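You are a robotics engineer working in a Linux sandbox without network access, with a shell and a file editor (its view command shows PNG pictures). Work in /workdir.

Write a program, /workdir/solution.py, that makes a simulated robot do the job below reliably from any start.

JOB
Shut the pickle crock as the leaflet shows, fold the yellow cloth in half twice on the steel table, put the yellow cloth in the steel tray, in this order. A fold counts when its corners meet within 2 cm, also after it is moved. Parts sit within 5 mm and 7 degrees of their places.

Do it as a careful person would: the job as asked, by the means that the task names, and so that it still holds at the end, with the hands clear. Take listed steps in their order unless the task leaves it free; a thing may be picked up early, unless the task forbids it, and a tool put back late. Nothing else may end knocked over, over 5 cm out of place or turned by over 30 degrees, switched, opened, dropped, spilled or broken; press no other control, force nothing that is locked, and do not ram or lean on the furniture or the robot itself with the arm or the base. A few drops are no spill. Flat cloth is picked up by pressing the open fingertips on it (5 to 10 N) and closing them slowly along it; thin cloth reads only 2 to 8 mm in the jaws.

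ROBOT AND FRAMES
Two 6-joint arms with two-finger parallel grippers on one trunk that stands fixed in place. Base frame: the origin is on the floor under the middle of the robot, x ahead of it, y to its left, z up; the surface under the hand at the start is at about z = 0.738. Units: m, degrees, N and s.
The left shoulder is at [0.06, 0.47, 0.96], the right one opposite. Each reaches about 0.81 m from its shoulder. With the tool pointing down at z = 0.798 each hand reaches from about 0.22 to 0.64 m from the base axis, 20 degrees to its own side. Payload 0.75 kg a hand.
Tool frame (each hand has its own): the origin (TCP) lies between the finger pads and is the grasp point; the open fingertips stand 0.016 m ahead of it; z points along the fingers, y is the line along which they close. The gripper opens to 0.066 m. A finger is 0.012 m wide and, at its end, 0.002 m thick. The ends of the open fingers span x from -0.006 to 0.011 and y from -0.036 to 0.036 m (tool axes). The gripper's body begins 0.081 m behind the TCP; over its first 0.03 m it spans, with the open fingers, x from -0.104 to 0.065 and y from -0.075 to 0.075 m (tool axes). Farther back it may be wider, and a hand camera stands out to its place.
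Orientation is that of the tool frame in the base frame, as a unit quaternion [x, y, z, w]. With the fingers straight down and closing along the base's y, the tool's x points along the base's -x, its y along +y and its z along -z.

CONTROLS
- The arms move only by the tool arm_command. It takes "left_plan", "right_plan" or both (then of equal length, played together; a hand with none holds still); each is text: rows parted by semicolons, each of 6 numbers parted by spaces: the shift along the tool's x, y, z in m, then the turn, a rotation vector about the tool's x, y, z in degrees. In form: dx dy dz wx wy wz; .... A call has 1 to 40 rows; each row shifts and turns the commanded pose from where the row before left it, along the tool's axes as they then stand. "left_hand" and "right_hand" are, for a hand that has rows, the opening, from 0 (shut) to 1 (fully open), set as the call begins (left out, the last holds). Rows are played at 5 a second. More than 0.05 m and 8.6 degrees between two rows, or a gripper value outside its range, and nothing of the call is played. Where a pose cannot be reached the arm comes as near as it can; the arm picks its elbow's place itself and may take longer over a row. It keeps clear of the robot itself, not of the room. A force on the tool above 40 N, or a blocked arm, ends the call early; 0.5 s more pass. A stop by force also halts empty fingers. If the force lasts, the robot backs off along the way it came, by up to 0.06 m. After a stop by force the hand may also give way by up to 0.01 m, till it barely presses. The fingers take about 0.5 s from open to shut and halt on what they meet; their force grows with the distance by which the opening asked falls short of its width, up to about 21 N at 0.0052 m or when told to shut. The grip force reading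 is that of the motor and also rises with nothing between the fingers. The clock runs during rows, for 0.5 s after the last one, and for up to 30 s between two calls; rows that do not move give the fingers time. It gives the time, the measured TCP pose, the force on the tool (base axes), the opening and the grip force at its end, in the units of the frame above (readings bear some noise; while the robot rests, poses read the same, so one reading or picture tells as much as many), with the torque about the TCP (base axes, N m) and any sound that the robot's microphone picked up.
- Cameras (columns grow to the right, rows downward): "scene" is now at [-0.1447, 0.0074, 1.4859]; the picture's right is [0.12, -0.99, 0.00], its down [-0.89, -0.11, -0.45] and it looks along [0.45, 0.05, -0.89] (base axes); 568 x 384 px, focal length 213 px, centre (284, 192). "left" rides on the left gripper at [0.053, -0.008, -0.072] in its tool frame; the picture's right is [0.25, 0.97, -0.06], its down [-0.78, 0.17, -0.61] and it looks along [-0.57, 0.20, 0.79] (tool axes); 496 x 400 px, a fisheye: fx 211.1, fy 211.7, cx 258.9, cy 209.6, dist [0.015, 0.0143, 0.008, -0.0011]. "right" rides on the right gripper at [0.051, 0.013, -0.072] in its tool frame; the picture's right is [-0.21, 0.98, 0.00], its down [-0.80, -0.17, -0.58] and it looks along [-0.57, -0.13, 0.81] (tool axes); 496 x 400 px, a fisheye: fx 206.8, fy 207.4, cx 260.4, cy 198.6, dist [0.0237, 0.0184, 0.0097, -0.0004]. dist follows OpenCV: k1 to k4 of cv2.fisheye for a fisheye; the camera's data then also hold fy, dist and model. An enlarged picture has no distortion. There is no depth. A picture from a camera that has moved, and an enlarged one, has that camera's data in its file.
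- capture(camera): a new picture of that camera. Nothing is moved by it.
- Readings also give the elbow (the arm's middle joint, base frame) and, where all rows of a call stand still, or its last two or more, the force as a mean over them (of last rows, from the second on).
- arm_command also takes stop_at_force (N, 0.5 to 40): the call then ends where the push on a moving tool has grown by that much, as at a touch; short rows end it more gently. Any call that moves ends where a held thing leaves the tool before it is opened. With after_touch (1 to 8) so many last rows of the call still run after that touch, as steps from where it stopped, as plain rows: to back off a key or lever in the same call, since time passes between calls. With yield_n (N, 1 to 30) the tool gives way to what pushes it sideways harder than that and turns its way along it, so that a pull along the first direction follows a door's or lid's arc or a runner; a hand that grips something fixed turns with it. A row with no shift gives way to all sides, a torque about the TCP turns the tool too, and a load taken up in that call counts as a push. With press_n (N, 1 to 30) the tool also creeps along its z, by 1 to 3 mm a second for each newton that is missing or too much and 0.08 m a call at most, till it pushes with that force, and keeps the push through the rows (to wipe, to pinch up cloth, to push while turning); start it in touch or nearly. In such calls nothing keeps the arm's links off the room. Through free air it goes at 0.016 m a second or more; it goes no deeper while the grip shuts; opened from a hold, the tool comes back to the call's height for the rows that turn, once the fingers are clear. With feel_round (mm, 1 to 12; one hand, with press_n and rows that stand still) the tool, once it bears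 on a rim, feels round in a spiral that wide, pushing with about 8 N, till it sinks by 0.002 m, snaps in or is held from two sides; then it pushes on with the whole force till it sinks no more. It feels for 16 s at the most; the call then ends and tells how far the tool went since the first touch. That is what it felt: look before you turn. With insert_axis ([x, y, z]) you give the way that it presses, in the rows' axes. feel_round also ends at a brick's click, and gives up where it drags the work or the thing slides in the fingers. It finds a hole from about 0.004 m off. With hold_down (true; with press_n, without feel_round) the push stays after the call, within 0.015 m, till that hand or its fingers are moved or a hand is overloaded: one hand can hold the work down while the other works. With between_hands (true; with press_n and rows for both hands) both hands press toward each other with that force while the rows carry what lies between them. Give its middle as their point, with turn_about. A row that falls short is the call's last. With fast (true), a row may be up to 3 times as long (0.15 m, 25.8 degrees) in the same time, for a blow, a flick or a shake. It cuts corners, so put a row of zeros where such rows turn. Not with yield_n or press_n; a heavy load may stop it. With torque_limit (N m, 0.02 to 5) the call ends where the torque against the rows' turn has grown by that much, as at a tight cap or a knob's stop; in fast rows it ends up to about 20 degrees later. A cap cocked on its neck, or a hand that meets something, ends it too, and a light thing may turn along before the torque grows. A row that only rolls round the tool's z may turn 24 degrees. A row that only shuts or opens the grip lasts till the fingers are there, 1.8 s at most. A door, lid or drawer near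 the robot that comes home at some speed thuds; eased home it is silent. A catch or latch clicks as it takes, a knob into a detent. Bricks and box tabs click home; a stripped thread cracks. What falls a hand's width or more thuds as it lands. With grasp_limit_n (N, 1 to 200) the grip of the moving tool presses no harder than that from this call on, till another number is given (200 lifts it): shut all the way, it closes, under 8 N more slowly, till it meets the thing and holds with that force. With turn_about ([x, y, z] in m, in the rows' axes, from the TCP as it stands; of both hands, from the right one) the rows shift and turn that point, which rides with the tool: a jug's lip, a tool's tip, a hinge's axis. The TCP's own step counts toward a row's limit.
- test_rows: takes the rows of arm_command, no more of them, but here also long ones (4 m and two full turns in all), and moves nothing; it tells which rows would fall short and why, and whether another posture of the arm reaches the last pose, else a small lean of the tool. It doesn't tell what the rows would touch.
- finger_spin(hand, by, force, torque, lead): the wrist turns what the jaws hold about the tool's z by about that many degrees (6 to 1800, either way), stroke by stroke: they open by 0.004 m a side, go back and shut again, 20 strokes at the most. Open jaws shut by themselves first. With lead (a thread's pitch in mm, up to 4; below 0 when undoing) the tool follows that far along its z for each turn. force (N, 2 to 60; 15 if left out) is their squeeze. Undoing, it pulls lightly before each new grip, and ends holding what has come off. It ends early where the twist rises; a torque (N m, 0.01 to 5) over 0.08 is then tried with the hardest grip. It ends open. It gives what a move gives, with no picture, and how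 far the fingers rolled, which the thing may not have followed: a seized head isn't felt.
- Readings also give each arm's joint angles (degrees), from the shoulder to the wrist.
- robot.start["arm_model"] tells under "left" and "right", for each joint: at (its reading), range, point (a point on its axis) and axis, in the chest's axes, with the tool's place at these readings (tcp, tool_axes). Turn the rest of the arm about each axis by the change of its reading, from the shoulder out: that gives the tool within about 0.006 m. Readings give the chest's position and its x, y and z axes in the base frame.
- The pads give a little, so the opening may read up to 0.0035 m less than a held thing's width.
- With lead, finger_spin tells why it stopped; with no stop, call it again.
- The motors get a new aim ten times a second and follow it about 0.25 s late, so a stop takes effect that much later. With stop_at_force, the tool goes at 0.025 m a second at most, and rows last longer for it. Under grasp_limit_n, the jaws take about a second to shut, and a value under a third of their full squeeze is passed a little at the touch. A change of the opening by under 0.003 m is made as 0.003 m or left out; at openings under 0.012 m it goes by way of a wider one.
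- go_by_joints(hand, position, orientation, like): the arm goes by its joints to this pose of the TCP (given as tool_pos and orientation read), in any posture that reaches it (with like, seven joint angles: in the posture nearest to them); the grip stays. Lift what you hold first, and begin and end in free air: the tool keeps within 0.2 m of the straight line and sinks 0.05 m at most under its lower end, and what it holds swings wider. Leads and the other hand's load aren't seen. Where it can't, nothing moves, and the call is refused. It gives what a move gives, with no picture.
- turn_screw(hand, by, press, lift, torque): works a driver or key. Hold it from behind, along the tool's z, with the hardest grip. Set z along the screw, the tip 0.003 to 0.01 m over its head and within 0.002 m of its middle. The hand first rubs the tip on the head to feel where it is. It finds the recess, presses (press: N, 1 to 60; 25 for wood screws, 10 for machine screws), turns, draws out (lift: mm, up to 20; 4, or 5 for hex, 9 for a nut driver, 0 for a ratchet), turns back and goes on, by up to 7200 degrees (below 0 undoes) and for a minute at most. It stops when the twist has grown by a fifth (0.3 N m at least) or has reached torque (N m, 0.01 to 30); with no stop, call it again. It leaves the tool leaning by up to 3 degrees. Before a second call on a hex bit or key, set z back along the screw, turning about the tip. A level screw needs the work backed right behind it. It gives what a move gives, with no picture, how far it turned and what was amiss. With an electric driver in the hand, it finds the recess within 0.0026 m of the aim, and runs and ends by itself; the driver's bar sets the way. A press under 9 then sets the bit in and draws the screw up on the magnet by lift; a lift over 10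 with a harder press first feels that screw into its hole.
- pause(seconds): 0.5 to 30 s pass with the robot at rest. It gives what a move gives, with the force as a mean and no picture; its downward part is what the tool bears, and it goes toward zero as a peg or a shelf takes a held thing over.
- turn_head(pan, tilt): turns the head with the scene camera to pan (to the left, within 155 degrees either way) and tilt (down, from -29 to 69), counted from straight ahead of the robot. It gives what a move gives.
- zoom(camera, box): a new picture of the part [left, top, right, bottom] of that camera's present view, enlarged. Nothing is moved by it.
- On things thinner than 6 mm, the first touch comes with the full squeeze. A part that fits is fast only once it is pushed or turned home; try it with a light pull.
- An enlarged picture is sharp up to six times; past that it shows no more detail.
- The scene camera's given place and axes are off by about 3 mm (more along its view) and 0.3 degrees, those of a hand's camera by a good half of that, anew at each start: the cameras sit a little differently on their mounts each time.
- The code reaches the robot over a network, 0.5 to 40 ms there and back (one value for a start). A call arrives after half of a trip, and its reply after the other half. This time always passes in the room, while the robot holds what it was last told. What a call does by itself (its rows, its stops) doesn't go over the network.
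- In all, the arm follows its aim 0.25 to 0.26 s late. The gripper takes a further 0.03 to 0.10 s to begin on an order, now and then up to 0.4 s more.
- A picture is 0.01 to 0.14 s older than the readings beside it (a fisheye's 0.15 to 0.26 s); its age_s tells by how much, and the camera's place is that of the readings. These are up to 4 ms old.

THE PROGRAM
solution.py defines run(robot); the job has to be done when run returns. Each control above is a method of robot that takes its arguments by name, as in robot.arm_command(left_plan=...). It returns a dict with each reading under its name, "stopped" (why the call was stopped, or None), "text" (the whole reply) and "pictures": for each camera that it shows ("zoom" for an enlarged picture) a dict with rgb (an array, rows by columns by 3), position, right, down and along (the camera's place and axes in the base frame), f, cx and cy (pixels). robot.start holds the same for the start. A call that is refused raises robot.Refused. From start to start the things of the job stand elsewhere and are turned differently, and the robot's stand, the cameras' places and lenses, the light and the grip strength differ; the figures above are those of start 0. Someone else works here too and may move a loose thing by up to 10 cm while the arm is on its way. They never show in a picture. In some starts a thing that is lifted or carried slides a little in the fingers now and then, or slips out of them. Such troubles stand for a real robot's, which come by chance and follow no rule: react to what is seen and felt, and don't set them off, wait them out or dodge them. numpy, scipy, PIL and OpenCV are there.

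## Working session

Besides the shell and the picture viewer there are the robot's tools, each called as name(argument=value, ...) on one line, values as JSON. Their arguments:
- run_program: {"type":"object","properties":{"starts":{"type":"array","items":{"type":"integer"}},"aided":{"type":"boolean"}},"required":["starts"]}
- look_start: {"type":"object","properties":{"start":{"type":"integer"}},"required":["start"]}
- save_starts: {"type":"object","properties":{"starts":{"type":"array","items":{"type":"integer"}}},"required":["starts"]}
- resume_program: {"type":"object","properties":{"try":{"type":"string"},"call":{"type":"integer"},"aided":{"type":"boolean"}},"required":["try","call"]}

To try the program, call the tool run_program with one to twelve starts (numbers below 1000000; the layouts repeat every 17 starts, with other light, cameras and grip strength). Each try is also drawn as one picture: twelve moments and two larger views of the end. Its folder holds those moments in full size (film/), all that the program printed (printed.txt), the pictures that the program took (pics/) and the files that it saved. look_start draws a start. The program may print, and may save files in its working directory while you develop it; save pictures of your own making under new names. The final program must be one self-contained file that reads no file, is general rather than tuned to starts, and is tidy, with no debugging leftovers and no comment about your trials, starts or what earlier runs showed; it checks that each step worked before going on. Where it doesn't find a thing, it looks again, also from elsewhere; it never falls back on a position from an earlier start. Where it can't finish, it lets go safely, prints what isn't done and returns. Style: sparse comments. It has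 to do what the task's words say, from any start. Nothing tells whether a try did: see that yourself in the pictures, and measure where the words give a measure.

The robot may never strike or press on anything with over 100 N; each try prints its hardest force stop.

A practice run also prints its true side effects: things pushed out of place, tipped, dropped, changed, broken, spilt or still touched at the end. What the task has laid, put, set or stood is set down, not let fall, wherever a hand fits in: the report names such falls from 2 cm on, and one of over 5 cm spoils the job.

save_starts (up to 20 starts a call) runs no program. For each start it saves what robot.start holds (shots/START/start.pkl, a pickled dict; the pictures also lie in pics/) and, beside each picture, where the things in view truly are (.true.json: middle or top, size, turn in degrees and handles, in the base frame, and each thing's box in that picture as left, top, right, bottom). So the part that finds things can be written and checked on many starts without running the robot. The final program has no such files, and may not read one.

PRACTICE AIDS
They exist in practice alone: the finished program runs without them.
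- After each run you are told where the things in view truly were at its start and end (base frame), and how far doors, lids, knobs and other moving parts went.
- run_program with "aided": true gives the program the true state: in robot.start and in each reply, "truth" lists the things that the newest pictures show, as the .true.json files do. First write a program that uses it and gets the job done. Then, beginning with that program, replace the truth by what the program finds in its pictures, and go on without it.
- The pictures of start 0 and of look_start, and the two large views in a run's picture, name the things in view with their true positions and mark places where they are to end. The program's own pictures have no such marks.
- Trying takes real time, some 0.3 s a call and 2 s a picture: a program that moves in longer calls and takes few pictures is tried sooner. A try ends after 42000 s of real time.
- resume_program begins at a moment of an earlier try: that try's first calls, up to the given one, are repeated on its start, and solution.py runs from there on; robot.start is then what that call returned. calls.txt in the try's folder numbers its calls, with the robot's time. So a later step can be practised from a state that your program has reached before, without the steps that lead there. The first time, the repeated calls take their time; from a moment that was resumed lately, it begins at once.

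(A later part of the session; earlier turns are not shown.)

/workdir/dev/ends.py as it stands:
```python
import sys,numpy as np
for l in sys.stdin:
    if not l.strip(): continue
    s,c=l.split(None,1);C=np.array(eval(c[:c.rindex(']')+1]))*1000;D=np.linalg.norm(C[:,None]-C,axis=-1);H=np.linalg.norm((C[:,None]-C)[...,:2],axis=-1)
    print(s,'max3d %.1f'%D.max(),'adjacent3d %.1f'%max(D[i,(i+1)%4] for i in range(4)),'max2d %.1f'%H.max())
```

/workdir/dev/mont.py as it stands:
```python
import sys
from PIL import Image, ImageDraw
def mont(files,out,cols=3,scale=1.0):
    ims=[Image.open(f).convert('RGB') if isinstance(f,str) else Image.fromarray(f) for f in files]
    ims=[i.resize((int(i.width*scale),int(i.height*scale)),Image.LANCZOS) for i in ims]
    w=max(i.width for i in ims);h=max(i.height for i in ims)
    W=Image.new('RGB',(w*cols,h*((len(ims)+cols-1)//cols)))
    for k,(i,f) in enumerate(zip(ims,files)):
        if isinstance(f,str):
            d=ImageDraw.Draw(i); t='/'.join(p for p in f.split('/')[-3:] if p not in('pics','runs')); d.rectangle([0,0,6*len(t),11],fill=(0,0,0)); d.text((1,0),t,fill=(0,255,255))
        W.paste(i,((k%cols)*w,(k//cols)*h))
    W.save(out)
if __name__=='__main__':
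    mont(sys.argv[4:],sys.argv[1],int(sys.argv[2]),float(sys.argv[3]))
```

```bash
cd /workdir/dev && cat > ends_129.txt <<'E'
199 [[0.555, -0.267, 0.756], [0.56, -0.258, 0.754], [0.556, -0.253, 0.756], [0.555, -0.267, 0.754]] -16
200 [[0.557, -0.351, 0.754], [0.564, -0.352, 0.762], [0.549, -0.355, 0.758], [0.56, -0.353, 0.752]] -6
201 [[0.467, -0.269, 0.74], [0.471, -0.268, 0.747], [0.463, -0.269, 0.748], [0.467, -0.271, 0.738]] 6
202 [[0.514, -0.24, 0.743], [0.51, -0.236, 0.752], [0.503, -0.234, 0.755], [0.514, -0.243, 0.741]] 5
203 [[0.582, -0.254, 0.749], [0.583, -0.257, 0.757], [0.576, -0.26, 0.759], [0.583, -0.256, 0.747]] 1
204 [[0.554, -0.356, 0.744], [0.562, -0.355, 0.75], [0.557, -0.362, 0.754], [0.556, -0.359, 0.743]] -13
205 [[0.556, -0.366, 0.753], [0.553, -0.365, 0.755], [0.548, -0.372, 0.765], [0.554, -0.365, 0.752]] -1
206 [[0.52, -0.32, 0.742], [0.522, -0.317, 0.752], [0.509, -0.328, 0.749], [0.519, -0.322, 0.741]] 5
207 [[0.627, -0.194, 0.74], [0.634, -0.196, 0.744], [0.629, -0.203, 0.746], [0.623, -0.192, 0.739]] 9
208 [[0.653, -0.303, 0.743], [0.687, -0.308, 0.741], [0.658, -0.301, 0.747], [0.656, -0.304, 0.741]] -10
209 [[0.568, -0.348, 0.753], [0.56, -0.347, 0.759], [0.558, -0.346, 0.761], [0.568, -0.349, 0.751]] -2
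210 [[0.641, -0.288, 0.75], [0.659, -0.291, 0.752], [0.656, -0.293, 0.754], [0.64, -0.271, 0.749]] 1
E
python ends.py < ends_129.txt; cat m_cloth.py
```

```text
199 max3d 14.2 adjacent3d 14.2 max2d 14.0
200 max3d 15.8 adjacent3d 15.8 max2d 15.3
201 max3d 11.0 adjacent3d 11.0 max2d 8.1
202 max3d 19.9 adjacent3d 19.9 max2d 14.2
203 max3d 14.5 adjacent3d 14.5 max2d 8.5
204 max3d 12.0 adjacent3d 11.4 max2d 8.6
205 max3d 15.9 adjacent3d 15.9 max2d 10.0
206 max3d 17.3 adjacent3d 17.3 max2d 17.0
207 max3d 14.4 adjacent3d 14.4 max2d 12.5
208 max3d 34.4 adjacent3d 34.4 max2d 34.4
209 max3d 14.5 adjacent3d 14.5 max2d 10.4
210 max3d 27.7 adjacent3d 27.7 max2d 27.6


# ---------------------------------------------------------------- the cloth

FLAT, STRIP, PACKET = np.array([(0.297, 0.397), (0.152, 0.397), (0.2, 0.155)])
LEAST_PLEAT, SINGLE_PLEAT, NEAT_PLEAT = 0.0012, 0.00225, 0.0056
HEM, FOLD_RADIUS = 0.04, 0.017
HAND_SPACING, SIDE_LEAN, FULL_LEAN = 0.1, 0.46, 0.55
LAYING_ROLL, SIDE_PIECE = 0.27, 0.172
FAR_END = 0.52
UNROLLING = ((0.016, 0.007, 0.002), (0.028, 0.013, 0.003), (0.04, 0.019, 0.004), (0.04, 0.026, 0.005), (0.04, 0.033, 0.005),
             (0.04, 0.033, 0.012), (0.04, 0.033, 0.055))


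def by_tips(tip, rot):
    """The pose that puts the fingertips' lower corners at `tip`."""
    return tip - rot.apply([0.0025 - np.clip(0.05 * rot.apply([1, 0, 0])[2], -0.0045, 0.0045), 0, TIP]), rot


def tips_of(arm):
    return 2 * arm.pos - by_tips(arm.pos, arm.rot)[0]


def least_lean(arm, tips, yaw):
    for lean in np.linspace(0, FULL_LEAN, 11):
        if all(arm.reaches(*by_tips(tip, attitude(yaw, lean)), 0.02) for tip in tips):
            break
    return attitude(yaw, lean)


def abreast(arms, tip, ahead, roll=0.0, spacing=HAND_SPACING):
    """Both hands side by side with their jaws along `ahead`, the left one at `tip`."""
    right = np.cross(ahead, UP)
    return {arm: by_tips(tip + (arm.side < 0) * spacing * right,
                         Rot.from_rotvec(roll * right) * attitude(heading(ahead) + arm.side * np.pi / 2, -SIDE_LEAN))
            for arm in arms}


class Outline:
    """The cloth from above. Its corners run near right, far right, far left, near left."""

    def __init__(self, corners, rim):
        self.corners, self.rim, self.centre = corners, rim, corners.mean(0)
        along, across = [-0.5, 0.5, 0.5, -0.5] @ corners, [-0.5, -0.5, 0.5, 0.5] @ corners
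        self.size = np.array([length(along), length(across)])
        self.yaw = heading(along + np.cross(across, UP))
        self.ahead, self.aside = direction(self.yaw), direction(self.yaw + np.pi / 2)
        self.gaps = length(rim - corners[:, None]).min(1)

    @classmethod
    def around(cls, rim):
        yaw = wrap(np.radians(cv2.minAreaRect(rim[:, :2].astype(np.float32))[2]), np.pi / 2)
        axes = Rot.from_euler("z", yaw).as_matrix()
        low, high = np.percentile(rim @ axes, [3, 97], axis=0)
        return cls(box_corners(axes @ (low + high) / 2, yaw, high - low), rim)

    def side(self, arm):
        return self.corners[[3, 2] if arm.side > 0 else [0, 1]]

    def matches(self, size, size_within, corners_within):
        return abs(self.size - size).max() < size_within and self.gaps.max() < corners_within


def find_corners(view, corners, edges, reaches=(10, 6, 3)):
    def shifted(x):
        return corners + np.c_[x.reshape(-1, 2), np.zeros(len(corners))]

    zeros = np.zeros(2 * len(corners))
    x, _ = fit_edges([view], lambda x, _: [(*edge, "yellow") for edge in edges(shifted(x))], zeros, zeros + 0.01, reaches)
    return shifted(x)


def end_edges(corners):
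    """The edge between two corners, given counter-clockwise, and the first bit of either side."""
    along, steps = corners[1] - corners[0], np.linspace(0.1, 1, 20)[:, None]
    out = np.cross(unit(along), UP)
    for corner, sign in zip(corners, (1, -1)):
        yield corner + sign * steps * along / 2, 0 * steps + unit(along)
        yield corner - 0.04 * steps * out, 0 * steps + sign * out


class Cloth:
    def __init__(self, bench):
        self.bench, self.body, self.eyes, self.arms = bench, bench.body, bench.eyes, bench.body.arms
        self.holding, self.turned_back = [], np.zeros(3)
        self.folds = self.misses = self.doubles = 0

    def view(self):
        self.bench.park()
        return self.eyes.zoom(self.bench.seek(self.bench.cloth_rim).mean(0), 0.32)

    def outline(self, view):
        rim = self.bench.cloth_rim(view, 0.002 + 0.002 * self.folds)
        outline = Outline(find_corners(view, Outline.around(rim).corners, lambda corners: [polygon_edge(corners)]), rim)
        dbg('look', I(outline.centre[:2]), I(outline.size), round(np.degrees(outline.yaw), 1), I(outline.gaps))
        return outline

    def find_end(self, view, end):
        """The left corner at the cloth's near (-1) or far (1) end, and the way the cloth runs there."""
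        rim = self.bench.cloth_rim(view, 0.003)
        corners = Outline.around(rim[end * rim[:, 0] > max(end * rim[:, 0]) - 0.08]).corners
        right, left = find_corners(view, corners[[1, 2] if end > 0 else [3, 0]], end_edges)[::end]
        return left, np.cross(unit(left - right), UP)

    def edge_miss(self, view, arm, point, out):
        """How far beyond `point` that arm's camera sees the cloth's edge."""
        steps, along = np.arange(-0.032, 0.032, 0.0005), np.cross(out, UP)
        beside_fingers = np.outer(np.linspace(0, 0.015, 9), along) * (along @ arm.rot.apply([1, 0, 0]))
        profile = np.median(sample(view.yellow, view.pixel(point + steps[:, None, None] * out + beside_fingers)), axis=1)
        fall = -ndi.gaussian_filter1d(profile, 2, order=1)
        return steps[fall.argmax()] * out if fall.max() > 0.04 else None

    def sight(self, arm, edges):
        """The shift between these edges, each a point and the way out, and where that arm's camera sees them."""
        view = self.eyes.zoom(np.mean([point for point, _ in edges], 0), 0.06, arm)
        misses = [self.edge_miss(view, arm, *edge) for edge in edges]
        if any(miss is None for miss in misses):
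            raise Setback("the cloth's edge is not where it was")
        return sum(misses)

    def sight_hidden(self, arm, point, out):
        """The same for an edge that the hands may have hidden from the scene camera, so that it lies farther out."""
        for farther in (0 * out, 0.03 * out):
            miss = self.edge_miss(self.eyes.zoom(point + farther, 0.06, arm), arm, point + farther, out)
            dbg('seen', None if miss is None else I(miss + farther)[:2])
            if miss is not None:
                return miss + farther
        return np.zeros(3)

    def hover(self, goals, opening, edges):
        """Brings the hands close over their goals, lined up by their own cameras with the cloth's `edges`."""
        self.body.move({arm: [(at_height(pos + [-0.04, 0.08 * arm.side, 0], self.bench.table + 0.2), rot),
                              (pos + [0, 0.02 * arm.side, 0.1], rot), (pos + 0.05 * UP, rot)]
                        for arm, (pos, rot) in goals.items()}, 0.2, opening=opening)
        goals = {arm: (pos + 0.016 * UP - 0.003 * direction(arm.bearing(pos)), rot) for arm, (pos, rot) in goals.items()}
        self.body.settle(goals, 0.0013, 1 if edges else 5)
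        if edges:
            for arm in goals:
                arm.trim(-np.clip(self.sight(arm, edges[arm]), -0.009, 0.009))
            dbg('trim', *[I(arm.errors - arm.calibration)[14:16] for arm in goals])
            self.body.settle(goals)

    def press(self, goals, opening, force, edges=None):
        self.hover(goals, opening, edges)
        self.bear_down(goals, opening, force)
        return {arm: arm.aim for arm in goals}

    def bear_down(self, goals, opening, force):
        """Sets the fingertips down and rolls each hand until both of them bear alike."""
        free, rolls = {arm: (min(arm.push, 3), arm.torque / 2) for arm in goals}, {}
        for _ in range(24):
            rows = {}
            for arm, (pos, rot) in goals.items():
                push, gap, tilt = arm.push - free[arm][0], arm.pos[2] - pos[2], (rot * arm.rot.inv()).as_rotvec()
                if push > 5 and gap > 0.012 or length(tilt) > 0.15:
                    raise Setback("something is in the hand's way")
                give = length(level(pos - arm.shoulder)) ** 2 / JOINT_STIFFNESS * (UP + 0.7 * direction(arm.bearing(pos)))
                step = max(gap, 0.004) * UP if push < 1 else (force - push) * give
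                if arm in rolls or push > force - 1 and length(tilt[:2]) < 0.02:
                    axis = unit(np.cross(rot.apply([0, 1, 0]), UP))
                    twist = (arm.torque - free[arm][1]) @ axis
                    roll = rolls.setdefault(arm, np.copysign(0.007, twist) * (opening > 0.01))
                    if roll * twist < 0 or abs(tilt @ axis) > 0.11:
                        rolls[arm] = -roll / 2 if abs(twist) > 0.25 * push * opening and abs(roll) > 0.003 else 0
                    if not rolls[arm]:
                        continue
                    step, tilt = 0, rolls[arm] * axis
                rows[arm] = [(arm.aim[0] - step * k, Rot.from_rotvec(tilt * k) * arm.aim[1]) for k in (0.3, 0.7, 1, 1, 1)]
            if not rows:
                break
            self.body.send(rows)
        dbg('press', _, *[f'z{(arm.pos - pos)[2] * 1000:.0f} r{(arm.rot * rot.inv()).as_rotvec() @ unit(np.cross(rot.apply([0, 1, 0]), UP)) * 100:.0f}' for arm, (pos, rot) in goals.items()]) if opening > .01 else 0

    def pinch(self, goals, opening, force, edges=None, toward=(0, 0, 0), neat=()):
        """Gathers a pleat, `toward` a finger that stays put if that is given. The `neat` arms redo one that bunches."""
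        aims = self.press(goals, opening, force, edges)
        self.holding = list(goals)
        shutting, parting = np.linspace(opening, 0, int(opening / 0.005)), np.linspace(0, opening, 4)
        for again in range(5):
            if again:
                self.body.stroke(aims, parting, np.outer((opening - parting) / 2 - JOINT_PLAY * (parting > 0), toward), 2)
            self.body.stroke(aims, shutting, np.outer((opening - shutting) / 2 + JOINT_PLAY, toward))
            self.body.ease_up(aims)
            aims = {arm: aims[arm] for arm in aims if arm in neat and arm.width > NEAT_PLEAT}
            if not aims:
                break
            dbg('jam', round(neat[0].width * 1000, 1))
        self.body.ease_up(goals)
        dbg('pinch', np.array([arm.width for arm in goals]) * 1000, I([arm.pos[2] - goals[arm][0][2] for arm in goals]))
        if min(arm.width for arm in goals) < LEAST_PLEAT:
            raise Setback("the fingers have missed the cloth")

    def let_go(self, arms, opening):
        self.holding = []
        self.body.grip(arms, opening, 4)
        self.body.move({arm: [(arm.pos + 0.03 * UP, arm.rot), (arm.pos + [0, 0.015 * arm.side, 0.07], arm.rot)]
                        for arm in arms}, 0.08)

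    def unroll(self, arms, ahead):
        """Lets go of an edge that was carried over, so that the trailing fingers brush its hem open."""
        self.holding, aims = [], {arm: arm.aim for arm in arms}
        for opening, on, up in UNROLLING:
            self.body.play({arm: [(pos + on * ahead + up * UP, rot)] for arm, (pos, rot) in aims.items()}, 0.08,
                           opening=opening, still=True)

    def set_down(self):
        """Lays down whatever the fingers hold, drawing it out toward the middle of the table."""
        arms = self.holding
        if arms:
            tips = np.mean([tips_of(arm) for arm in arms], 0)
            drop = max(tips[2] - self.bench.table - 0.015, 0)
            step = np.array([np.sign(0.42 - tips[0]) * np.clip(2 * drop - 0.12, 0, abs(0.42 - tips[0]) + 0.08), 0, -drop])
            self.body.send({arm: [(arm.aim[0] + k * step, arm.aim[1]) for k in np.linspace(0, 1, 20)] for arm in arms},
                           still=True)
            self.let_go(arms, 0.045)

    def hang_and_lay(self, goals, yaw, slack):
        """Lifts the cloth until it hangs free, takes out the `slack` between the hands and draws it out on the table."""
        middle, edge, drop = np.mean([pos for pos, _ in goals.values()], 0), self.bench.near_edge, FLAT[0] / 2 - 0.014
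        start = max(edge, 0.25)
        end = min(start + drop + 0.08, edge + 0.345, 0.6)

        def poses(share, x, height):
            spin, centre = Rot.from_euler("z", -share * yaw), np.array([x, middle[1], middle[2] + height])
            for pitch in np.linspace(0, 0.6, 7):
                found = {arm: (centre + spin.apply(pos - middle) + [0, share * arm.side * slack / 2, 0],
                               Rot.from_euler("y", -pitch) * spin * rot) for arm, (pos, rot) in goals.items()}
                if all(arm.reaches(*pose, 0.02) for arm, pose in found.items()):
                    break
            return found

        def follow(*stations, **options):
            self.body.move({arm: [poses(*station)[arm] for station in stations] for arm in goals}, **options)

        follow((0, middle[0], drop), (0, middle[0] + min(start - middle[0], 0) / 4, drop + 0.05), (1, start, drop + 0.05),
               speed=0.1, rest=4)
        spy('hang', I(slack))
        follow((1, start, drop + 0.012), (1, end - 0.95 * drop + 0.02, drop - 0.018), speed=0.08)
        follow((1, end - 0.025, 0.028), (1, end, 0.01), speed=0.08, rest=2)

    def spread_jaws(self, goals, ahead):
        """The rear finger of each hand pins the cloth while the front one strokes along it."""
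        aims = self.press(goals, 0.004, 6)
        self.body.stroke(aims, np.linspace(0.016, FULL_OPENING, 5), np.outer(np.linspace(0.009, 0.036, 5), ahead), 1)
        self.let_go(goals, FULL_OPENING)

    def along_diagonal(self, corner, out, behind):
        """The arm on that corner's side, and an attitude with its jaws along `out` that reaches `behind` the corner."""
        arm = min(self.arms, key=lambda arm: length(corner + 0.1 * out - arm.shoulder))
        easiest = arm.bearing(corner) - 0.3 * arm.side
        yaw = easiest + wrap(heading(out) + np.pi / 2 - easiest, np.pi)
        return arm, least_lean(arm, [corner - behind * out + 0.1 * UP, corner + 0.05 * UP, corner], yaw)

    def smooth_corner(self, corner, out):
        arm, rot = self.along_diagonal(corner, out, 0.06)
        pos, rot = by_tips(corner - 0.057 * out, Rot.from_rotvec(0.04 * np.cross(out, UP)) * rot)
        if arm.reaches(pos + 0.035 * out + 0.03 * UP, rot):
            self.spread_jaws({arm: (pos, rot)}, out)

    def turn_back(self, view, corner):
        """Takes a turned-over corner by a pleat too small for the layer under it, and carries it back to its place."""
        rim = level(self.bench.cloth_rim(view, FOLD_RADIUS) - corner)
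        fold = rim[length(rim) < 1.15 * length(rim).min()]
        out = np.linalg.svd(fold - fold.mean(0))[2][1]
        out *= -np.sign(fold.mean(0) @ out)
        opening = min(0.027 + 0.0035 * self.misses, 0.042)
        inset = 0.015 + opening / 2 + 0.012 * (self.doubles % 4)
        behind = -2 * fold.mean(0) @ out - FOLD_RADIUS - inset
        tip, span = at_height(corner - behind * out, self.bench.table), behind - min(inset, 0.04) - 0.005
        dbg('flap', I(tip - inset * out)[:2], I(min(_G['x'].corners(), key=lambda c: length(c - tip)))[:2])
        arm, rot = self.along_diagonal(corner, out, behind)
        self.misses += 1
        self.pinch({arm: by_tips(tip, rot)}, opening, 6.5)
        poses = [by_tips(tip + share * span * out + up * UP, Rot.from_rotvec(LAYING_ROLL * share * np.cross(out, UP)) * rot)
                 for share, up in ((0.2, 0.035), (0.45, 0.05), (0.75, 0.045), (1, 0.018))]
        dragged = arm.width > SINGLE_PLEAT
        if not dragged:
            self.body.move({arm: poses[:1]}, 0.08, 2)
            now = self.bench.cloth_rim(self.eyes.zoom(corner + rim.mean(0), 0.32), FOLD_RADIUS) - corner
            dbg('dragged', I(min(now @ out) - min(rim @ out)))
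            dragged = min(now @ out) - min(rim @ out) > 0.013
        if dragged:
            self.misses, self.doubles = max(self.misses - 2, 0), self.doubles + 1
            raise Setback("the fingers have taken both layers")
        self.body.move({arm: poses[1:]}, 0.08, 2)
        self.unroll([arm], out)
        self.turned_back, self.misses = out, 0
        outline = self.outline(self.view())
        spy('flat')
        k = length(outline.corners - corner).argmin()
        if 0.01 < outline.gaps[k] < 0.045:
            self.smooth_corner(outline.corners[k], out)
            spy('flat')

    def fold_first(self, flat):
        """Lifts the cloth by its middle line, so that the halves hang together."""
        goals = {}
        for arm in self.arms:
            near, far = flat.side(arm)
            # A side that was turned back lies in wrinkles, so its middle is measured from its smooth end.
            slack = (FLAT[0] - length(far - near)) * (self.turned_back[1] * arm.side > 0) * np.sign(self.turned_back[0])
            tip = (near + far) / 2 - 0.028 * arm.side * flat.aside + (slack / 2 + 0.0032 + 0.0006 * arm.side) * flat.ahead
            goals[arm] = by_tips(tip, least_lean(arm, [tip, tip + 0.1 * UP], flat.yaw - arm.side * np.pi / 2))
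        self.pinch(goals, 0.042, 11)
        self.hang_and_lay(goals, flat.yaw, max(FLAT[1] - flat.size[1] - 0.006, 0))
        self.let_go(goals, 0.03)
        self.folds, self.misses = 1, 0

    def turn_strip(self, strip, near):
        """Slides the strip with a fingertip of each hand until it runs straight ahead from `near`."""
        yaw = strip.yaw + np.pi / 2 * strip.size.argmax()
        spread, turn = 0.1 * direction(yaw) + 0.035 * direction(yaw + np.pi / 2), -1.03 * yaw

        def pose(arm, share, centre):
            spin = Rot.from_euler("z", share * turn)
            tip = centre + spin.apply(arm.side * spread * (1 + 0.02 * share) - 0.02 * direction(yaw))
            lean = np.clip(2 * (length(level(tip - arm.shoulder)) - 0.32), 0.2, FULL_LEAN)
            return by_tips(tip, Rot.from_rotvec(lean * direction(arm.bearing(tip) - np.pi / 2)) * spin
                           * attitude(-0.5 * arm.side - turn / 2))

        end = np.array([near + strip.size.max() / 2, -0.01, strip.centre[2]])
        while end[1] < 0.07 and not self.body.left.reaches(*pose(self.body.left, 1, end), 0.03):
            end[1] += 0.005
        if yaw < 0.8:
            end[1] = np.clip(strip.centre[1], end[1], end[1] + 0.03)
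        turned = end - [0.06 * (yaw > 0.8), 0, 0]
        goals = {arm: pose(arm, 0, strip.centre) for arm in self.arms}
        self.press(goals, 0.004, 7)
        shares = np.linspace(0, 1, 13)[1:]
        self.body.drag({arm: [pose(arm, share, strip.centre + share * (turned - strip.centre)) for share in shares]
                        + [pose(arm, 1, end)] for arm in goals})
        self.let_go(goals, 0.004)

    def carry(self, tip, ahead, *stations):
        """Takes both hands abreast through stations of (way ahead of `tip`, height over the table, roll)."""
        poses = [abreast(self.arms, at_height(tip + on * ahead, self.bench.table + up), ahead, roll, HAND_SPACING + 0.005)
                 for on, up, roll in stations]
        self.body.move({arm: [pose[arm] for pose in poses] for arm in self.arms}, 0.08, 2)
        return poses[-1]

    def take_near_end(self, corner, ahead, rim):
        """Pushes both layers of the strip's near end up into a pleat; gives the left hand's distance from the corner."""
        right = np.cross(ahead, UP)
        notch = min((rim[(rim - corner) @ ahead < 0.003] - corner) @ right, default=0)
        inset = np.clip(notch + 0.014, 0.024, 0.03) + 0.004 * (self.misses % 2)
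        tip = at_height(corner + inset * right + (HEM / 2 - 0.001) * ahead, self.bench.table)
        self.misses += 1
        edges = {self.body.left: [(corner + inset * right, -ahead), (corner + 0.015 * ahead, -right)],
                 self.body.right: [(corner + (inset + HAND_SPACING) * right, -ahead)]}
        spy('corners', [corner])
        self.pinch(abreast(self.arms, tip, ahead, 0.035), HEM + 0.009, 12, edges, ahead, [self.body.left])
        self.carry(tip, ahead, (0.033, 0.055, 0))
        spy2('lifted')
        rim = self.bench.cloth_rim(self.eyes.zoom(tip + 0.05 * ahead, 0.2))
        if min((rim - tips_of(self.body.left)) @ ahead) < -0.012:
            raise Setback("the lower layer is not in the fingers")
        return inset

    def far_place(self, strip, inset):
        """Where the left hand can lay the strip's end down without meeting the crock."""
        nearest, crock = self.bench.near_edge + 0.01 + PACKET[0], self.bench.crock
        far = np.array([max(nearest, FAR_END), min(strip.corners[2, 1] - inset, 0.125), self.bench.table])
        while np.hypot(*np.maximum(crock - far - [0, SIDE_PIECE, 0], 0)[:2]) < CROCK.radius + 0.014:
            far -= [0.005, 0, 0] if far[0] > max(nearest, FAR_END - 0.045) else [0, 0.005, 0]
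        return far

    def fold_second(self, strip, inset):
        """Draws the strip within reach by the end that the hands hold, and lays that end on the far one."""
        left = self.body.left
        self.body.right.trim([0.006, left.calibration[15] - left.errors[15], 0])
        left.trim()
        far = self.far_place(strip, inset)
        short = max(FAR_END - far[0], 0)
        dbg('line', I(far - tips_of(left))[:2], I(far))
        self.carry(far, direction(0), (short - 0.26, 0.12, 0), (short - 0.255, 0.19 + short, 0))
        corner, out = self.find_end(self.eyes.zoom(far, 0.25), 1)
        right, ahead = np.cross(out, UP), direction(0.6 * heading(out))
        tip = corner + (inset - 0.011) * right - 0.052 * ahead
        spy('corners', [corner])
        self.carry(tip, ahead, (-0.135, 0.155, 0), (-0.095, 0.123, 0))
        miss = self.sight_hidden(left, corner - 0.02 * out, -right)
        if length(miss) > 0.015:
            miss = miss + self.sight_hidden(left, corner + miss + 0.03 * right, out)
        corner, tip = corner + miss, tip + miss
        goals = self.carry(tip, ahead, (-0.067, 0.1, 0.08), (-0.011, 0.052, LAYING_ROLL), (0, 0.036, LAYING_ROLL))
        for arm, (pos, _) in goals.items():
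            dbg('lead', I(arm.lead), I(pos - arm.pos))
            arm.lead = arm.lead + pos - arm.pos
        tip = tip + self.sight_hidden(left, corner + 0.03 * right, out)
        self.carry(tip, ahead, (0, 0.033, LAYING_ROLL)) #D
        self.carry(tip, ahead, (0, 0.033, LAYING_ROLL), (0, 0.018, LAYING_ROLL))
        self.eyes.zoom(corner, 0.06, left) #D
        spy2('over')
        self.unroll(self.arms, ahead)
        self.folds = 2
        spy2('swept')
        self.smooth_end()

    def smooth_end(self):
        """Strokes the pinched end flat, first with both hands abreast and then toward the free corners."""
        corner, ahead = self.find_end(self.view(), 1)
        ahead = direction(np.clip(heading(ahead), -0.08, 0.08))
        tip = corner + 0.022 * np.cross(ahead, UP) - 0.06 * ahead
        ends = abreast(self.arms, tip + 0.035 * ahead + 0.03 * UP, ahead, 0.06)
        arms = [arm for arm in self.arms if arm.reaches(*ends[arm])]
        if arms:
            self.spread_jaws(abreast(arms, tip, ahead, 0.06), ahead)
        spy_miss('iron', len(arms))
        corner, ahead = self.find_end(self.view(), 1)
        self.smooth_corner(corner, direction(heading(ahead) + np.pi / 4))

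    def fold(self):
        """Does the step that the cloth's outline calls for, until it lies folded twice."""
        self.set_down()
        near = max(self.bench.near_edge + 0.042, 0.276)
        for _ in range(8):
            view = self.view()
            outline = self.outline(view)
            spy('state', self.folds)
            if self.folds == 2 and outline.matches(PACKET, 0.045, 0.05):
                return
            if self.folds == 0 and outline.matches(FLAT, 0.04, 0.08):
                self.fold_first(outline)
            elif self.folds == 0 and outline.matches(FLAT, 0.07, 0.2) and outline.gaps.max() > 0.05:
                self.turn_back(view, outline.corners[outline.gaps.argmax()])
            elif self.folds == 1 and outline.matches(STRIP, 0.04, 0.05):
                self.turn_strip(outline, near)
            elif self.folds == 1 and outline.matches(STRIP[::-1], 0.08, 0.08):
                corner, ahead = self.find_end(view, -1)
                dbg('end', I(corner[0] - near), I(corner[0] + STRIP[0] * ahead[1] - near))
                if corner[0] + min(STRIP[0] * ahead[1], 0) > near - 0.023:
                    self.fold_second(outline, self.take_near_end(corner, ahead, outline.rim))
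                else:
                    self.turn_strip(outline, near)
            else:
                break
        raise Setback("the cloth does not lie as it should")

    def slide_packet(self, packet, place, yaw):
        """Slides the folded cloth under the right hand's fingertips."""
        arm, start = self.body.right, at_height(packet.centre - 0.03 * packet.aside, self.bench.table + 0.004)
        end = at_height(place - 0.03 * direction(yaw + np.pi / 2), start[2])
        rot = least_lean(arm, [start + 0.1 * UP, start - 0.015 * UP, end], max(packet.yaw, arm.bearing(start) - 0.6))
        self.press({arm: by_tips(start, rot)}, FULL_OPENING, 7)
        self.body.drag({arm: [by_tips(end, Rot.from_euler("z", yaw - packet.yaw) * rot)]})
        self.let_go([arm], FULL_OPENING)

    def draw_into_tray(self, packet, tray, yaw, shown):
        """Takes the folded cloth by its closed side and draws it over the tray's rim."""
        arm = self.body.right
        tip = at_height(packet.side(arm).mean(0) + (FULL_OPENING / 2 - 0.003) * packet.aside, self.bench.table + 0.004)
        rot = least_lean(arm, [tip, tip + 0.03 * packet.aside + 0.05 * UP], packet.yaw)
        self.pinch({arm: by_tips(tip, Rot.from_rotvec(0.06 * packet.ahead) * rot)}, FULL_OPENING, 14,
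                   {arm: [(packet.side(arm).mean(0), -packet.aside)]})
        spy('grasp')
        tray, yaw, share = self.bench.fit_tray(tray, yaw)
        if share < 0.42 * shown:
            raise Setback("the steel tray has been moved")
        aside = direction(yaw + np.pi / 2)
        rot = least_lean(arm, [tray + 0.19 * aside], yaw)
        stations = (0.19, 0.012), (0.16, 0.06), (0.06, 0.057), (0, 0.038), (-0.044, 0.025)
        poses = [by_tips(tray + 0.008 * direction(yaw) + min(out, (tips_of(arm) - tray) @ aside) * aside + up * UP, rot)
                 for out, up in stations]
        self.body.move({arm: poses}, 0.06, rest=2)
        dbg('lag', I(arm.pos - poses[-1][0]))
        self.body.shift({arm: min(tray[2] + 0.014 - tips_of(arm)[2], 0) * UP}, rest=1)
        self.let_go([arm], 0.04)

    def put_in_tray(self):
        self.set_down()
        for turn in range(5):
            view = self.view()
            tray, yaw, shown = self.bench.seek(self.bench.find_tray)
            beyond = outside(self.bench.cloth_rim(view, TRAY[2]), tray, yaw, TRAY)
            dbg('out', I(beyond.max()), round(shown, 2))
            if beyond.max() < 0.02:
                return
            packet, beside = self.outline(view), tray + 0.215 * direction(yaw + np.pi / 2)
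            astray = abs((packet.centre - beside) @ direction(yaw)) > 0.02 or abs(packet.yaw - yaw) > 0.08
            if astray and turn < 2 and beyond.min() > 0:
                self.slide_packet(packet, beside, yaw)
            else:
                spy_miss('slid', I(packet.centre - beside)[:2], round(np.degrees(packet.yaw - yaw)))
                self.draw_into_tray(packet, tray, yaw, shown)
        raise Setback("the cloth does not lie in the tray")
```

```bash
cd /workdir; cat runs/129_start208/printed.txt; tail -130 runs/129_start208/calls.txt | cut -c1-170; ls runs/129_start208/pics | grep png | tail -40 | tr '\n' ' '
```

```text
Trying again: a pose is out of reach
227 382.2 s arm_command
228 383.6 s arm_command
229 384.8 s arm_command
230 386.4 s arm_command
231 387.9 s arm_command
232 389.2 s arm_command
233 389.2 s zoom
234 393.1 s arm_command
235 393.2 s zoom
236 396.1 s arm_command
237 396.1 s zoom
238 396.2 s zoom
239 399.1 s arm_command
240 399.2 s zoom
241 400.5 s arm_command
242 401.7 s arm_command
243 403.0 s arm_command
244 404.2 s arm_command
245 404.9 s arm_command
246 405.6 s arm_command
247 406.5 s arm_command
248 407.6 s arm_command
249 411.9 s arm_command
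250 411.9 s zoom
251 412.0 s zoom
252 416.0 s arm_command
253 418.3 s arm_command
254 420.8 s arm_command
255 422.4 s arm_command
256 423.9 s arm_command
257 425.4 s arm_command
258 426.9 s arm_command
259 427.8 s arm_command
260 428.7 s arm_command
261 429.6 s arm_command
262 430.6 s arm_command
263 431.5 s arm_command
264 432.8 s arm_command
265 434.5 s arm_command
266 438.2 s arm_command
267 438.2 s zoom
268 438.3 s zoom
269 441.9 s arm_command
270 444.2 s arm_command
271 445.7 s arm_command
272 447.2 s arm_command
273 448.1 s arm_command
274 449.0 s arm_command
275 450.5 s arm_command
276 451.9 s arm_command
277 452.8 s arm_command
278 454.1 s arm_command
279 455.9 s arm_command
280 459.3 s arm_command
281 459.3 s zoom
282 459.3 s zoom
283 460.5 s arm_command
284 460.5 s zoom
285 460.6 s zoom
286 460.6 s zoom
287 461.5 s zoom
288 466.3 s arm_command
289 468.6 s arm_command
290 470.8 s arm_command
291 475.5 s arm_command
292 475.5 s zoom
293 475.6 s zoom
294 475.6 s zoom
295 476.5 s zoom
296 481.3 s arm_command
297 483.6 s arm_command
298 486.2 s arm_command
299 488.5 s arm_command
300 491.0 s arm_command
301 492.5 s arm_command
302 494.0 s arm_command
303 495.6 s arm_command
304 497.1 s arm_command
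305 504.0 s arm_command
306 505.3 s arm_command
307 507.0 s arm_command
308 510.5 s arm_command
309 510.5 s zoom
310 510.6 s zoom
311 510.6 s zoom
312 511.6 s zoom
313 515.4 s arm_command
314 517.7 s arm_command
315 517.7 s zoom
316 520.2 s arm_command
317 521.8 s arm_command
318 523.3 s arm_command
319 524.8 s arm_command
320 526.3 s arm_command
321 527.8 s arm_command
322 529.4 s arm_command
323 530.9 s arm_command
324 532.4 s arm_command
325 533.9 s arm_command
326 535.4 s arm_command
327 536.9 s arm_command
328 538.4 s arm_command
329 539.9 s arm_command
330 541.5 s arm_command
331 543.0 s arm_command
332 543.7 s arm_command
333 544.4 s arm_command
334 545.1 s arm_command
335 546.0 s arm_command
336 546.9 s arm_command
337 548.4 s arm_command
338 549.3 s arm_command
339 550.2 s arm_command
340 550.9 s arm_command
341 551.8 s arm_command
342 553.3 s arm_command
343 554.8 s arm_command
344 555.5 s arm_command
345 557.0 s arm_command
346 558.5 s arm_command
347 558.5 s zoom
348 564.9 s arm_command
349 565.8 s arm_command
350 567.3 s arm_command
351 568.9 s arm_command
352 571.4 s arm_command
353 571.4 s zoom
354 571.4 s zoom
355 571.5 s zoom
356 572.3 s zoom
175_zoom.png 176_zoom.png 187_zoom.png 189_zoom.png 190_zoom.png 228_zoom.png 229_zoom.png 247_zoom.png 248_zoom.png 252_zoom.png 253_zoom.png 273_zoom.png 275_zoom.png 277_zoom.png 278_zoom.png 281_zoom.png 291_zoom.png 292_zoom.png 309_zoom.png 310_zoom.png 324_zoom.png 325_zoom.png 327_zoom.png 328_zoom.png 329_zoom.png 330_zoom.png 336_zoom.png 337_zoom.png 338_zoom.png 339_zoom.png 354_zoom.png 355_zoom.png 356_zoom.png 357_zoom.png 360_zoom.png 394_zoom.png 400_zoom.png 401_zoom.png 402_zoom.png 403_zoom.png 
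```

```bash
cd /workdir/dev; cat pm.py; cat m_motion.py; cat m_main.py
```

```text
import sys,glob
from mont import mont
# pm.py cols scale RUN_startS n n n  (picture file numbers)
F=[glob.glob(f'/workdir/runs/{sys.argv[3]}/pics/{int(n):03d}_*.png')[0] for n in sys.argv[4:]]
mont(F,'/workdir/v/a.png',int(sys.argv[1]),float(sys.argv[2]))
"""Shuts the pickle crock, folds the yellow cloth twice and lays it in the steel tray."""
from dataclasses import dataclass
from functools import cached_property
from itertools import cycle, product

import cv2
import numpy as np
from scipy import ndimage as ndi
from scipy.optimize import least_squares
from scipy.spatial.transform import Rotation as Rot

UP = np.array([0.0, 0.0, 1.0])
DOWN = Rot.from_quat([0, 1, 0, 0])
HANDS = ("left", "right")

# Arm and gripper (m)
UPPER_ARM, FOREARM, HAND_LENGTH = 0.30588, 0.3, 0.19975
TIP = 0.016
FULL_OPENING = 0.066
JOINT_STIFFNESS, JOINT_PLAY = 320, 0.005
HAND_BOXES = (((-0.024, 0.024), 0.045, (-0.081, -0.035)), ((-0.036, 0.036), 0.075, (-0.105, -0.081)),
              ((-0.036, 0.036), 0.036, (-0.235, -0.105)), ((0.045, 0.068), 0.022, (-0.095, -0.06)),
              ((-0.117, -0.07), 0.024, (-0.135, -0.085)))
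HAND_POINTS = np.array([point for x, y, z in HAND_BOXES
                        for point in product(np.linspace(*x, 4), np.linspace(-y, y, 9), np.linspace(*z, 4))]
                       + list(product((-0.006, 0.011), (-0.036, 0.036), (-0.01, TIP))))


class Setback(Exception):
    """A step did not work out."""


def persist(step, tries):
    for _ in range(tries - 1):
        try:
            return step()
        except Setback as setback:
            dbg('SETBACK', setback)
            print(f"Trying again: {setback}")
    return step()


# ---------------------------------------------------------------- geometry

def length(v):
    return np.linalg.norm(v, axis=-1)


def unit(v):
    return v / np.maximum(length(v), 1e-12)[..., None]


def level(v):
    return v * np.array([1.0, 1.0, 0.0])


def at_height(p, z):
    return np.array([p[0], p[1], z])


def heading(v):
    return np.arctan2(v[1], v[0])


def direction(angle):
    return np.array([np.cos(angle), np.sin(angle), 0.0])


def wrap(angle, period=2 * np.pi):
    return (angle + period / 2) % period - period / 2


def attitude(yaw, lean=0.0):
    """Fingers down, closing across the heading `yaw`, their tips swung along it by `lean`."""
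    return Rot.from_euler("ZY", [yaw, -lean]) * DOWN


def swing(start, end):
    """The least turn that takes one unit vector to another."""
    return Rot.from_rotvec(unit(np.cross(start, end)) * np.arccos(np.clip(start @ end, -1, 1)))


def grid(centre, yaw, half_x, half_y, cell):
    a, b = np.meshgrid(np.arange(-half_x, half_x, cell), np.arange(-half_y, half_y, cell), indexing="ij")
    return centre + a[..., None] * direction(yaw) + b[..., None] * direction(yaw + np.pi / 2)


def box_corners(centre, yaw, size):
    return np.array([centre + direction(yaw) * size[0] * a / 2 + direction(yaw + np.pi / 2) * size[1] * b / 2
                     for a, b in ((-1, -1), (1, -1), (1, 1), (-1, 1))])


def outside(points, centre, yaw, size):
    """How far these points lie outside a rectangle."""
    return (abs((points - centre) @ Rot.from_euler("z", yaw).as_matrix()) - np.divide(size, 2))[..., :2].max(-1)


# ---------------------------------------------------------------- motion

class Arm:
    """One arm. `pos` and `rot` are its calibrated pose; `reading` and `aim` are in the motors' terms."""

    def __init__(self, name, start):
        self.name = name
        self.side = 1 if name == "left" else -1
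        self.shoulder = np.add(start["chest position"], start["arm_model"][name]["point"][1])
        self.errors = self.calibration = np.zeros(17)
        self.lead = np.zeros(3)
        self.read(start)
        self.aim = self.reading

    def read(self, reply):
        self.reading = np.array(reply[self.name + "_tool_pos"], float), Rot.from_quat(reply[self.name + "_orientation"])
        self.pos, self.rot = self.corrected(*self.reading)
        self.force = np.array(reply.get(self.name + "_mean force", reply[self.name + "_wrist_force"]))
        self.push, self.torque = self.force[2], np.array(reply[self.name + "_ft_torque"])
        self.width = reply[self.name + "_gripper_width"]

    def links(self, pos, rot):
        wrist = pos - HAND_LENGTH * rot.apply(UP)
        out = wrist - self.shoulder
        span = min(length(out), UPPER_ARM + FOREARM - 1e-6)
        slope = np.arccos(unit(out)[2]) - np.arccos((UPPER_ARM ** 2 + span ** 2 - FOREARM ** 2) / (2 * UPPER_ARM * span))
        return self.shoulder + UPPER_ARM * (np.sin(slope) * unit(level(out)) + np.cos(slope) * UP), wrist

    def error_basis(self, pos, rot):
        """How joint offsets, sag, and shifts of tool and base move the tool: one twist a column."""
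        elbow, wrist = self.links(pos, rot)
        axes = rot.as_matrix().T
        across, fore = unit(np.cross(UP, wrist - self.shoulder)), unit(wrist - elbow)
        hinges = [(UP, self.shoulder), (across, self.shoulder), (across, elbow), (fore, wrist),
                  (unit(np.cross(fore, axes[2])), wrist), *((axis, pos) for axis in axes)]
        turns = [np.r_[np.cross(axis, pos - point), axis] for axis, point in hinges]
        ahead = np.cross(across, UP)
        sags = [turns[1] * (unit(elbow - self.shoulder) @ ahead - 0.5), turns[2] * (fore @ ahead - 1),
                turns[4] * (axes[2] @ ahead)]
        return np.transpose(turns + sags + [np.r_[axis, 0, 0, 0] for axis in (*axes, *np.eye(3))])

    def likely_errors(self):
        """Maps unit normals to the arm's own errors, which mostly cancel at the fingertips."""
        spread = np.r_[0.025, 0.015, 0.02, 0.04, 0.035, 0.003, 0.003, 0.05, [0.005] * 3, [0.0015] * 3]
        shift = self.error_basis(np.array([0.42, 0.22 * self.side, 0.88]), attitude(-0.3 * self.side))[:3, :14] / 0.002
        return np.linalg.cholesky(np.linalg.inv(np.diag(spread ** -2) + shift.T @ shift))

    def trim(self, shift=(0, 0, 0)):
        """Adds a shift that holds for the work at hand to the calibration."""
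        self.errors = self.calibration + np.r_[np.zeros(14), shift]
        self.pos, self.rot = self.corrected(*self.reading)

    def corrected(self, pos, rot):
        twist = self.error_basis(pos, rot) @ self.errors
        return pos + twist[:3], Rot.from_rotvec(twist[3:]) * rot

    def uncorrected(self, pos, rot):
        raw = pos, rot
        for _ in range(3):
            twist = self.error_basis(*raw) @ self.errors
            raw = pos - twist[:3], Rot.from_rotvec(-twist[3:]) * rot
        return raw

    def reaches(self, pos, rot, spare=0.012):
        pos, rot = self.uncorrected(pos, rot)
        pos = pos + spare * unit(level(pos - self.shoulder))
        elbow, wrist = self.links(pos, rot)
        return (length(wrist - self.shoulder) < UPPER_ARM + FOREARM and elbow[2] > self.shoulder[2] + 0.05
                and length(level(wrist - self.shoulder)) > 0.22 and -0.53 < unit(wrist - elbow) @ rot.apply(UP) < 0.95)

    def within_reach(self, pos, rot):
        nearer = (pos - back * direction(self.bearing(pos)) for back in np.arange(0, 0.3, 0.004))
        return next((p for p in nearer if self.reaches(p, rot)), pos)

    def bearing(self, pos):
        return heading(pos - self.shoulder)


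class Body:
    """Moves the arms through poses given in the base frame."""

    RUN_UP = ((-0.008, 0.025), (-0.008, 0.025), (-0.003, 0.025), (0.0015, 0.02), (0.0015, 0.012), (0, 0.005), (0, 0))

    def __init__(self, robot):
        self.robot = robot
        self.arms = self.left, self.right = [Arm(name, robot.start) for name in HANDS]

    def send(self, rows, still=False, **options):
        """Plays up to 40 commanded poses an arm."""
        for arm, poses in rows.items():
            steps = []
            for pos, rot in poses:
                back = arm.aim[1].inv()
                steps.append([*back.apply(pos - arm.aim[0]), *(back * rot).as_rotvec(degrees=True)])
                arm.aim = pos, rot
            options[arm.name + "_plan"] = ";".join(" ".join(f"{v:.6f}" for v in step) for step in steps)
        reply = self.robot.arm_command(**options)
        for arm in self.arms:
            arm.read(reply)
        short = [arm for arm in rows if f"{arm.name} hand out of reach" in reply["text"]]
        failed = reply["stopped"] or short and not still
        for arm in rows if failed else short:
            arm.aim, arm.lead = arm.reading, np.zeros(3)
        if failed and not still:
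            raise Setback(reply["stopped"] or "a pose is out of reach")

    def play(self, paths, speed=0.18, rest=0, opening=None, **options):
        """Takes each arm's aim through its list of poses; the lists are equally long and run in step."""
        step = speed / 5
        turn = min(0.14, 5 * step)
        rows = {arm: [arm.aim] for arm in paths}
        for goals in zip(*paths.values()):
            legs = []
            for arm, (pos, rot) in zip(paths, goals):
                here, held = rows[arm][-1]
                legs.append((arm, here, held, pos - here, (held.inv() * rot).as_rotvec()))
            count = int(np.ceil(max(max(length(d) / step, length(w) / turn, 1) for *_, d, w in legs)))
            for arm, here, held, d, w in legs:
                rows[arm] += [(here + d * k, held * Rot.from_rotvec(w * k)) for k in np.arange(1, count + 1) / count]
        rows = {arm: poses[1:] + poses[-1:] * rest for arm, poses in rows.items()}
        if opening is not None:
            options.update({arm.name + "_hand": opening / FULL_OPENING for arm in paths})
        for first in range(0, max(map(len, rows.values())), 40):
            self.send({arm: poses[first:first + 40] for arm, poses in rows.items()}, **options)

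    def move(self, paths, speed=0.18, rest=0, **options):
        self.play({arm: [(pos + arm.lead, rot) for pos, rot in (arm.uncorrected(*pose) for pose in poses)]
                   for arm, poses in paths.items()}, speed, rest, **options)

    def drag(self, paths):
        """Moves on with the present lead over the true pose, and so with the present push."""
        self.play({arm: [(pos + arm.aim[0] - arm.reading[0], arm.aim[1] * arm.reading[1].inv() * rot)
                         for pos, rot in (arm.uncorrected(*pose) for pose in poses)] for arm, poses in paths.items()}, 0.05, 2)

    def shift(self, offsets, speed=0.05, rest=0):
        self.play({arm: [(arm.aim[0] + offset, arm.aim[1])] for arm, offset in offsets.items()}, speed, rest)

    def grip(self, arms, opening, rows=3):
        self.play({arm: [arm.aim] for arm in arms}, rest=rows - 1, opening=opening, still=True)

    def stroke(self, aims, openings, shifts, rest=0):
        """Works the jaws step by step, while the hands shift along from aims that press them down."""
        for opening, shift in zip(openings, shifts):
            self.play({arm: [(pos + shift, rot)] for arm, (pos, rot) in aims.items()}, rest=rest, opening=opening, still=True)

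    def ease_up(self, arms):
        self.send({arm: [(arm.reading[0] + up * UP, arm.aim[1]) for up in (0, 0.006, 0.012, 0.015, 0.015)] for arm in arms},
                  still=True)

    def settle(self, goals, within=0.0015, tries=5):
        """Comes down onto the goals by the same short run-up until the joints' friction is made up for."""
        for _ in range(tries):
            aside = {arm: direction(arm.bearing(pos) + np.pi / 2) for arm, (pos, _) in goals.items()}
            self.move({arm: [(pos + y * aside[arm] + z * UP, rot) for y, z in self.RUN_UP]
                       for arm, (pos, rot) in goals.items()}, speed=0.12, rest=2)
            misses = {arm: pos - arm.pos for arm, (pos, _) in goals.items()}
            goals = {arm: goal for arm, goal in goals.items() if length(misses[arm] * [1, 1, 0.2]) > within}
            if not goals:
                return
            for arm in goals:
                arm.lead = np.clip(arm.lead + 0.8 * misses[arm], -0.015, 0.015)


# ---------------------------------------------------------------- the job

def run(robot):
    troubles = Setback, robot.Refused
    undone = ["shut the pickle crock", "fold the yellow cloth", "put the yellow cloth in the steel tray"]
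    bench = Bench(robot)
    tidying = [bench.park]
    try:
        bench.survey()
        crock, cloth = Crock(bench), Cloth(bench)
        for step, tries, let_go in ((crock.shut, 1, crock.empty_hand), (cloth.fold, 12, cloth.set_down),
                                    (cloth.put_in_tray, 3, cloth.set_down)):
            tidying = [let_go, bench.park]
            persist(step, tries)
            undone.pop(0)
    except troubles as trouble:
        print(f"Stopped: {trouble}. Not done: {', '.join(undone)}.")
        for step in tidying:
            try:
                step()
            except troubles as trouble:
                print(f"The hands may not be clear: {trouble}.")
```

```bash
cd /workdir/dev; python pm.py 4 0.55 129_start208 228 247 252 273 275 277 278 281 291 309 324 327 336 354 394 400; python -c "
from PIL import Image; print(Image.open('/workdir/v/a.png').size)"
```

```text
(1248, 1088)
```

View /workdir/v/a.png

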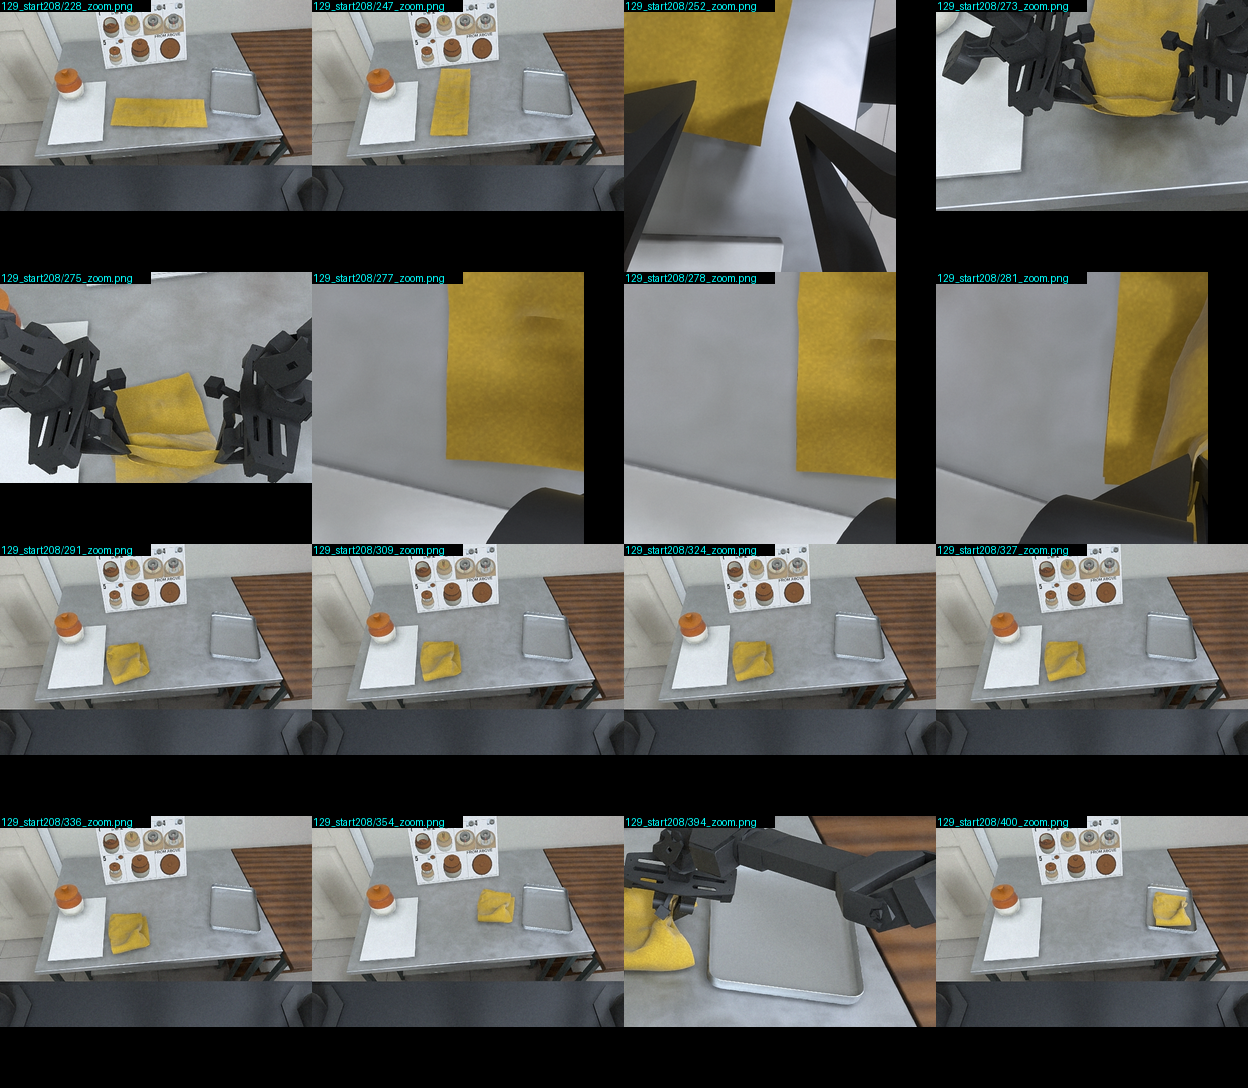

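```bash
cd /workdir/dev; python pm.py 3 0.9 129_start208 229 248 273 275 292 310; cp /workdir/v/a.png /workdir/v/b.png; ls ../runs/129_start210/pics | grep png | tail -45 | tr '\n' ' '
```

```text
107_zoom.png 110_zoom.png 119_zoom.png 131_zoom.png 134_zoom.png 143_zoom.png 144_zoom.png 160_zoom.png 162_zoom.png 165_zoom.png 174_zoom.png 175_zoom.png 186_zoom.png 188_zoom.png 189_zoom.png 225_zoom.png 226_zoom.png 243_zoom.png 244_zoom.png 247_zoom.png 248_zoom.png 317_zoom.png 319_zoom.png 322_zoom.png 324_zoom.png 334_zoom.png 335_zoom.png 351_zoom.png 352_zoom.png 371_zoom.png 372_zoom.png 375_zoom.png 376_zoom.png 377_zoom.png 378_zoom.png 398_zoom.png 399_zoom.png 400_zoom.png 401_zoom.png 404_zoom.png 444_zoom.png 450_zoom.png 451_zoom.png 452_zoom.png 453_zoom.png 
```

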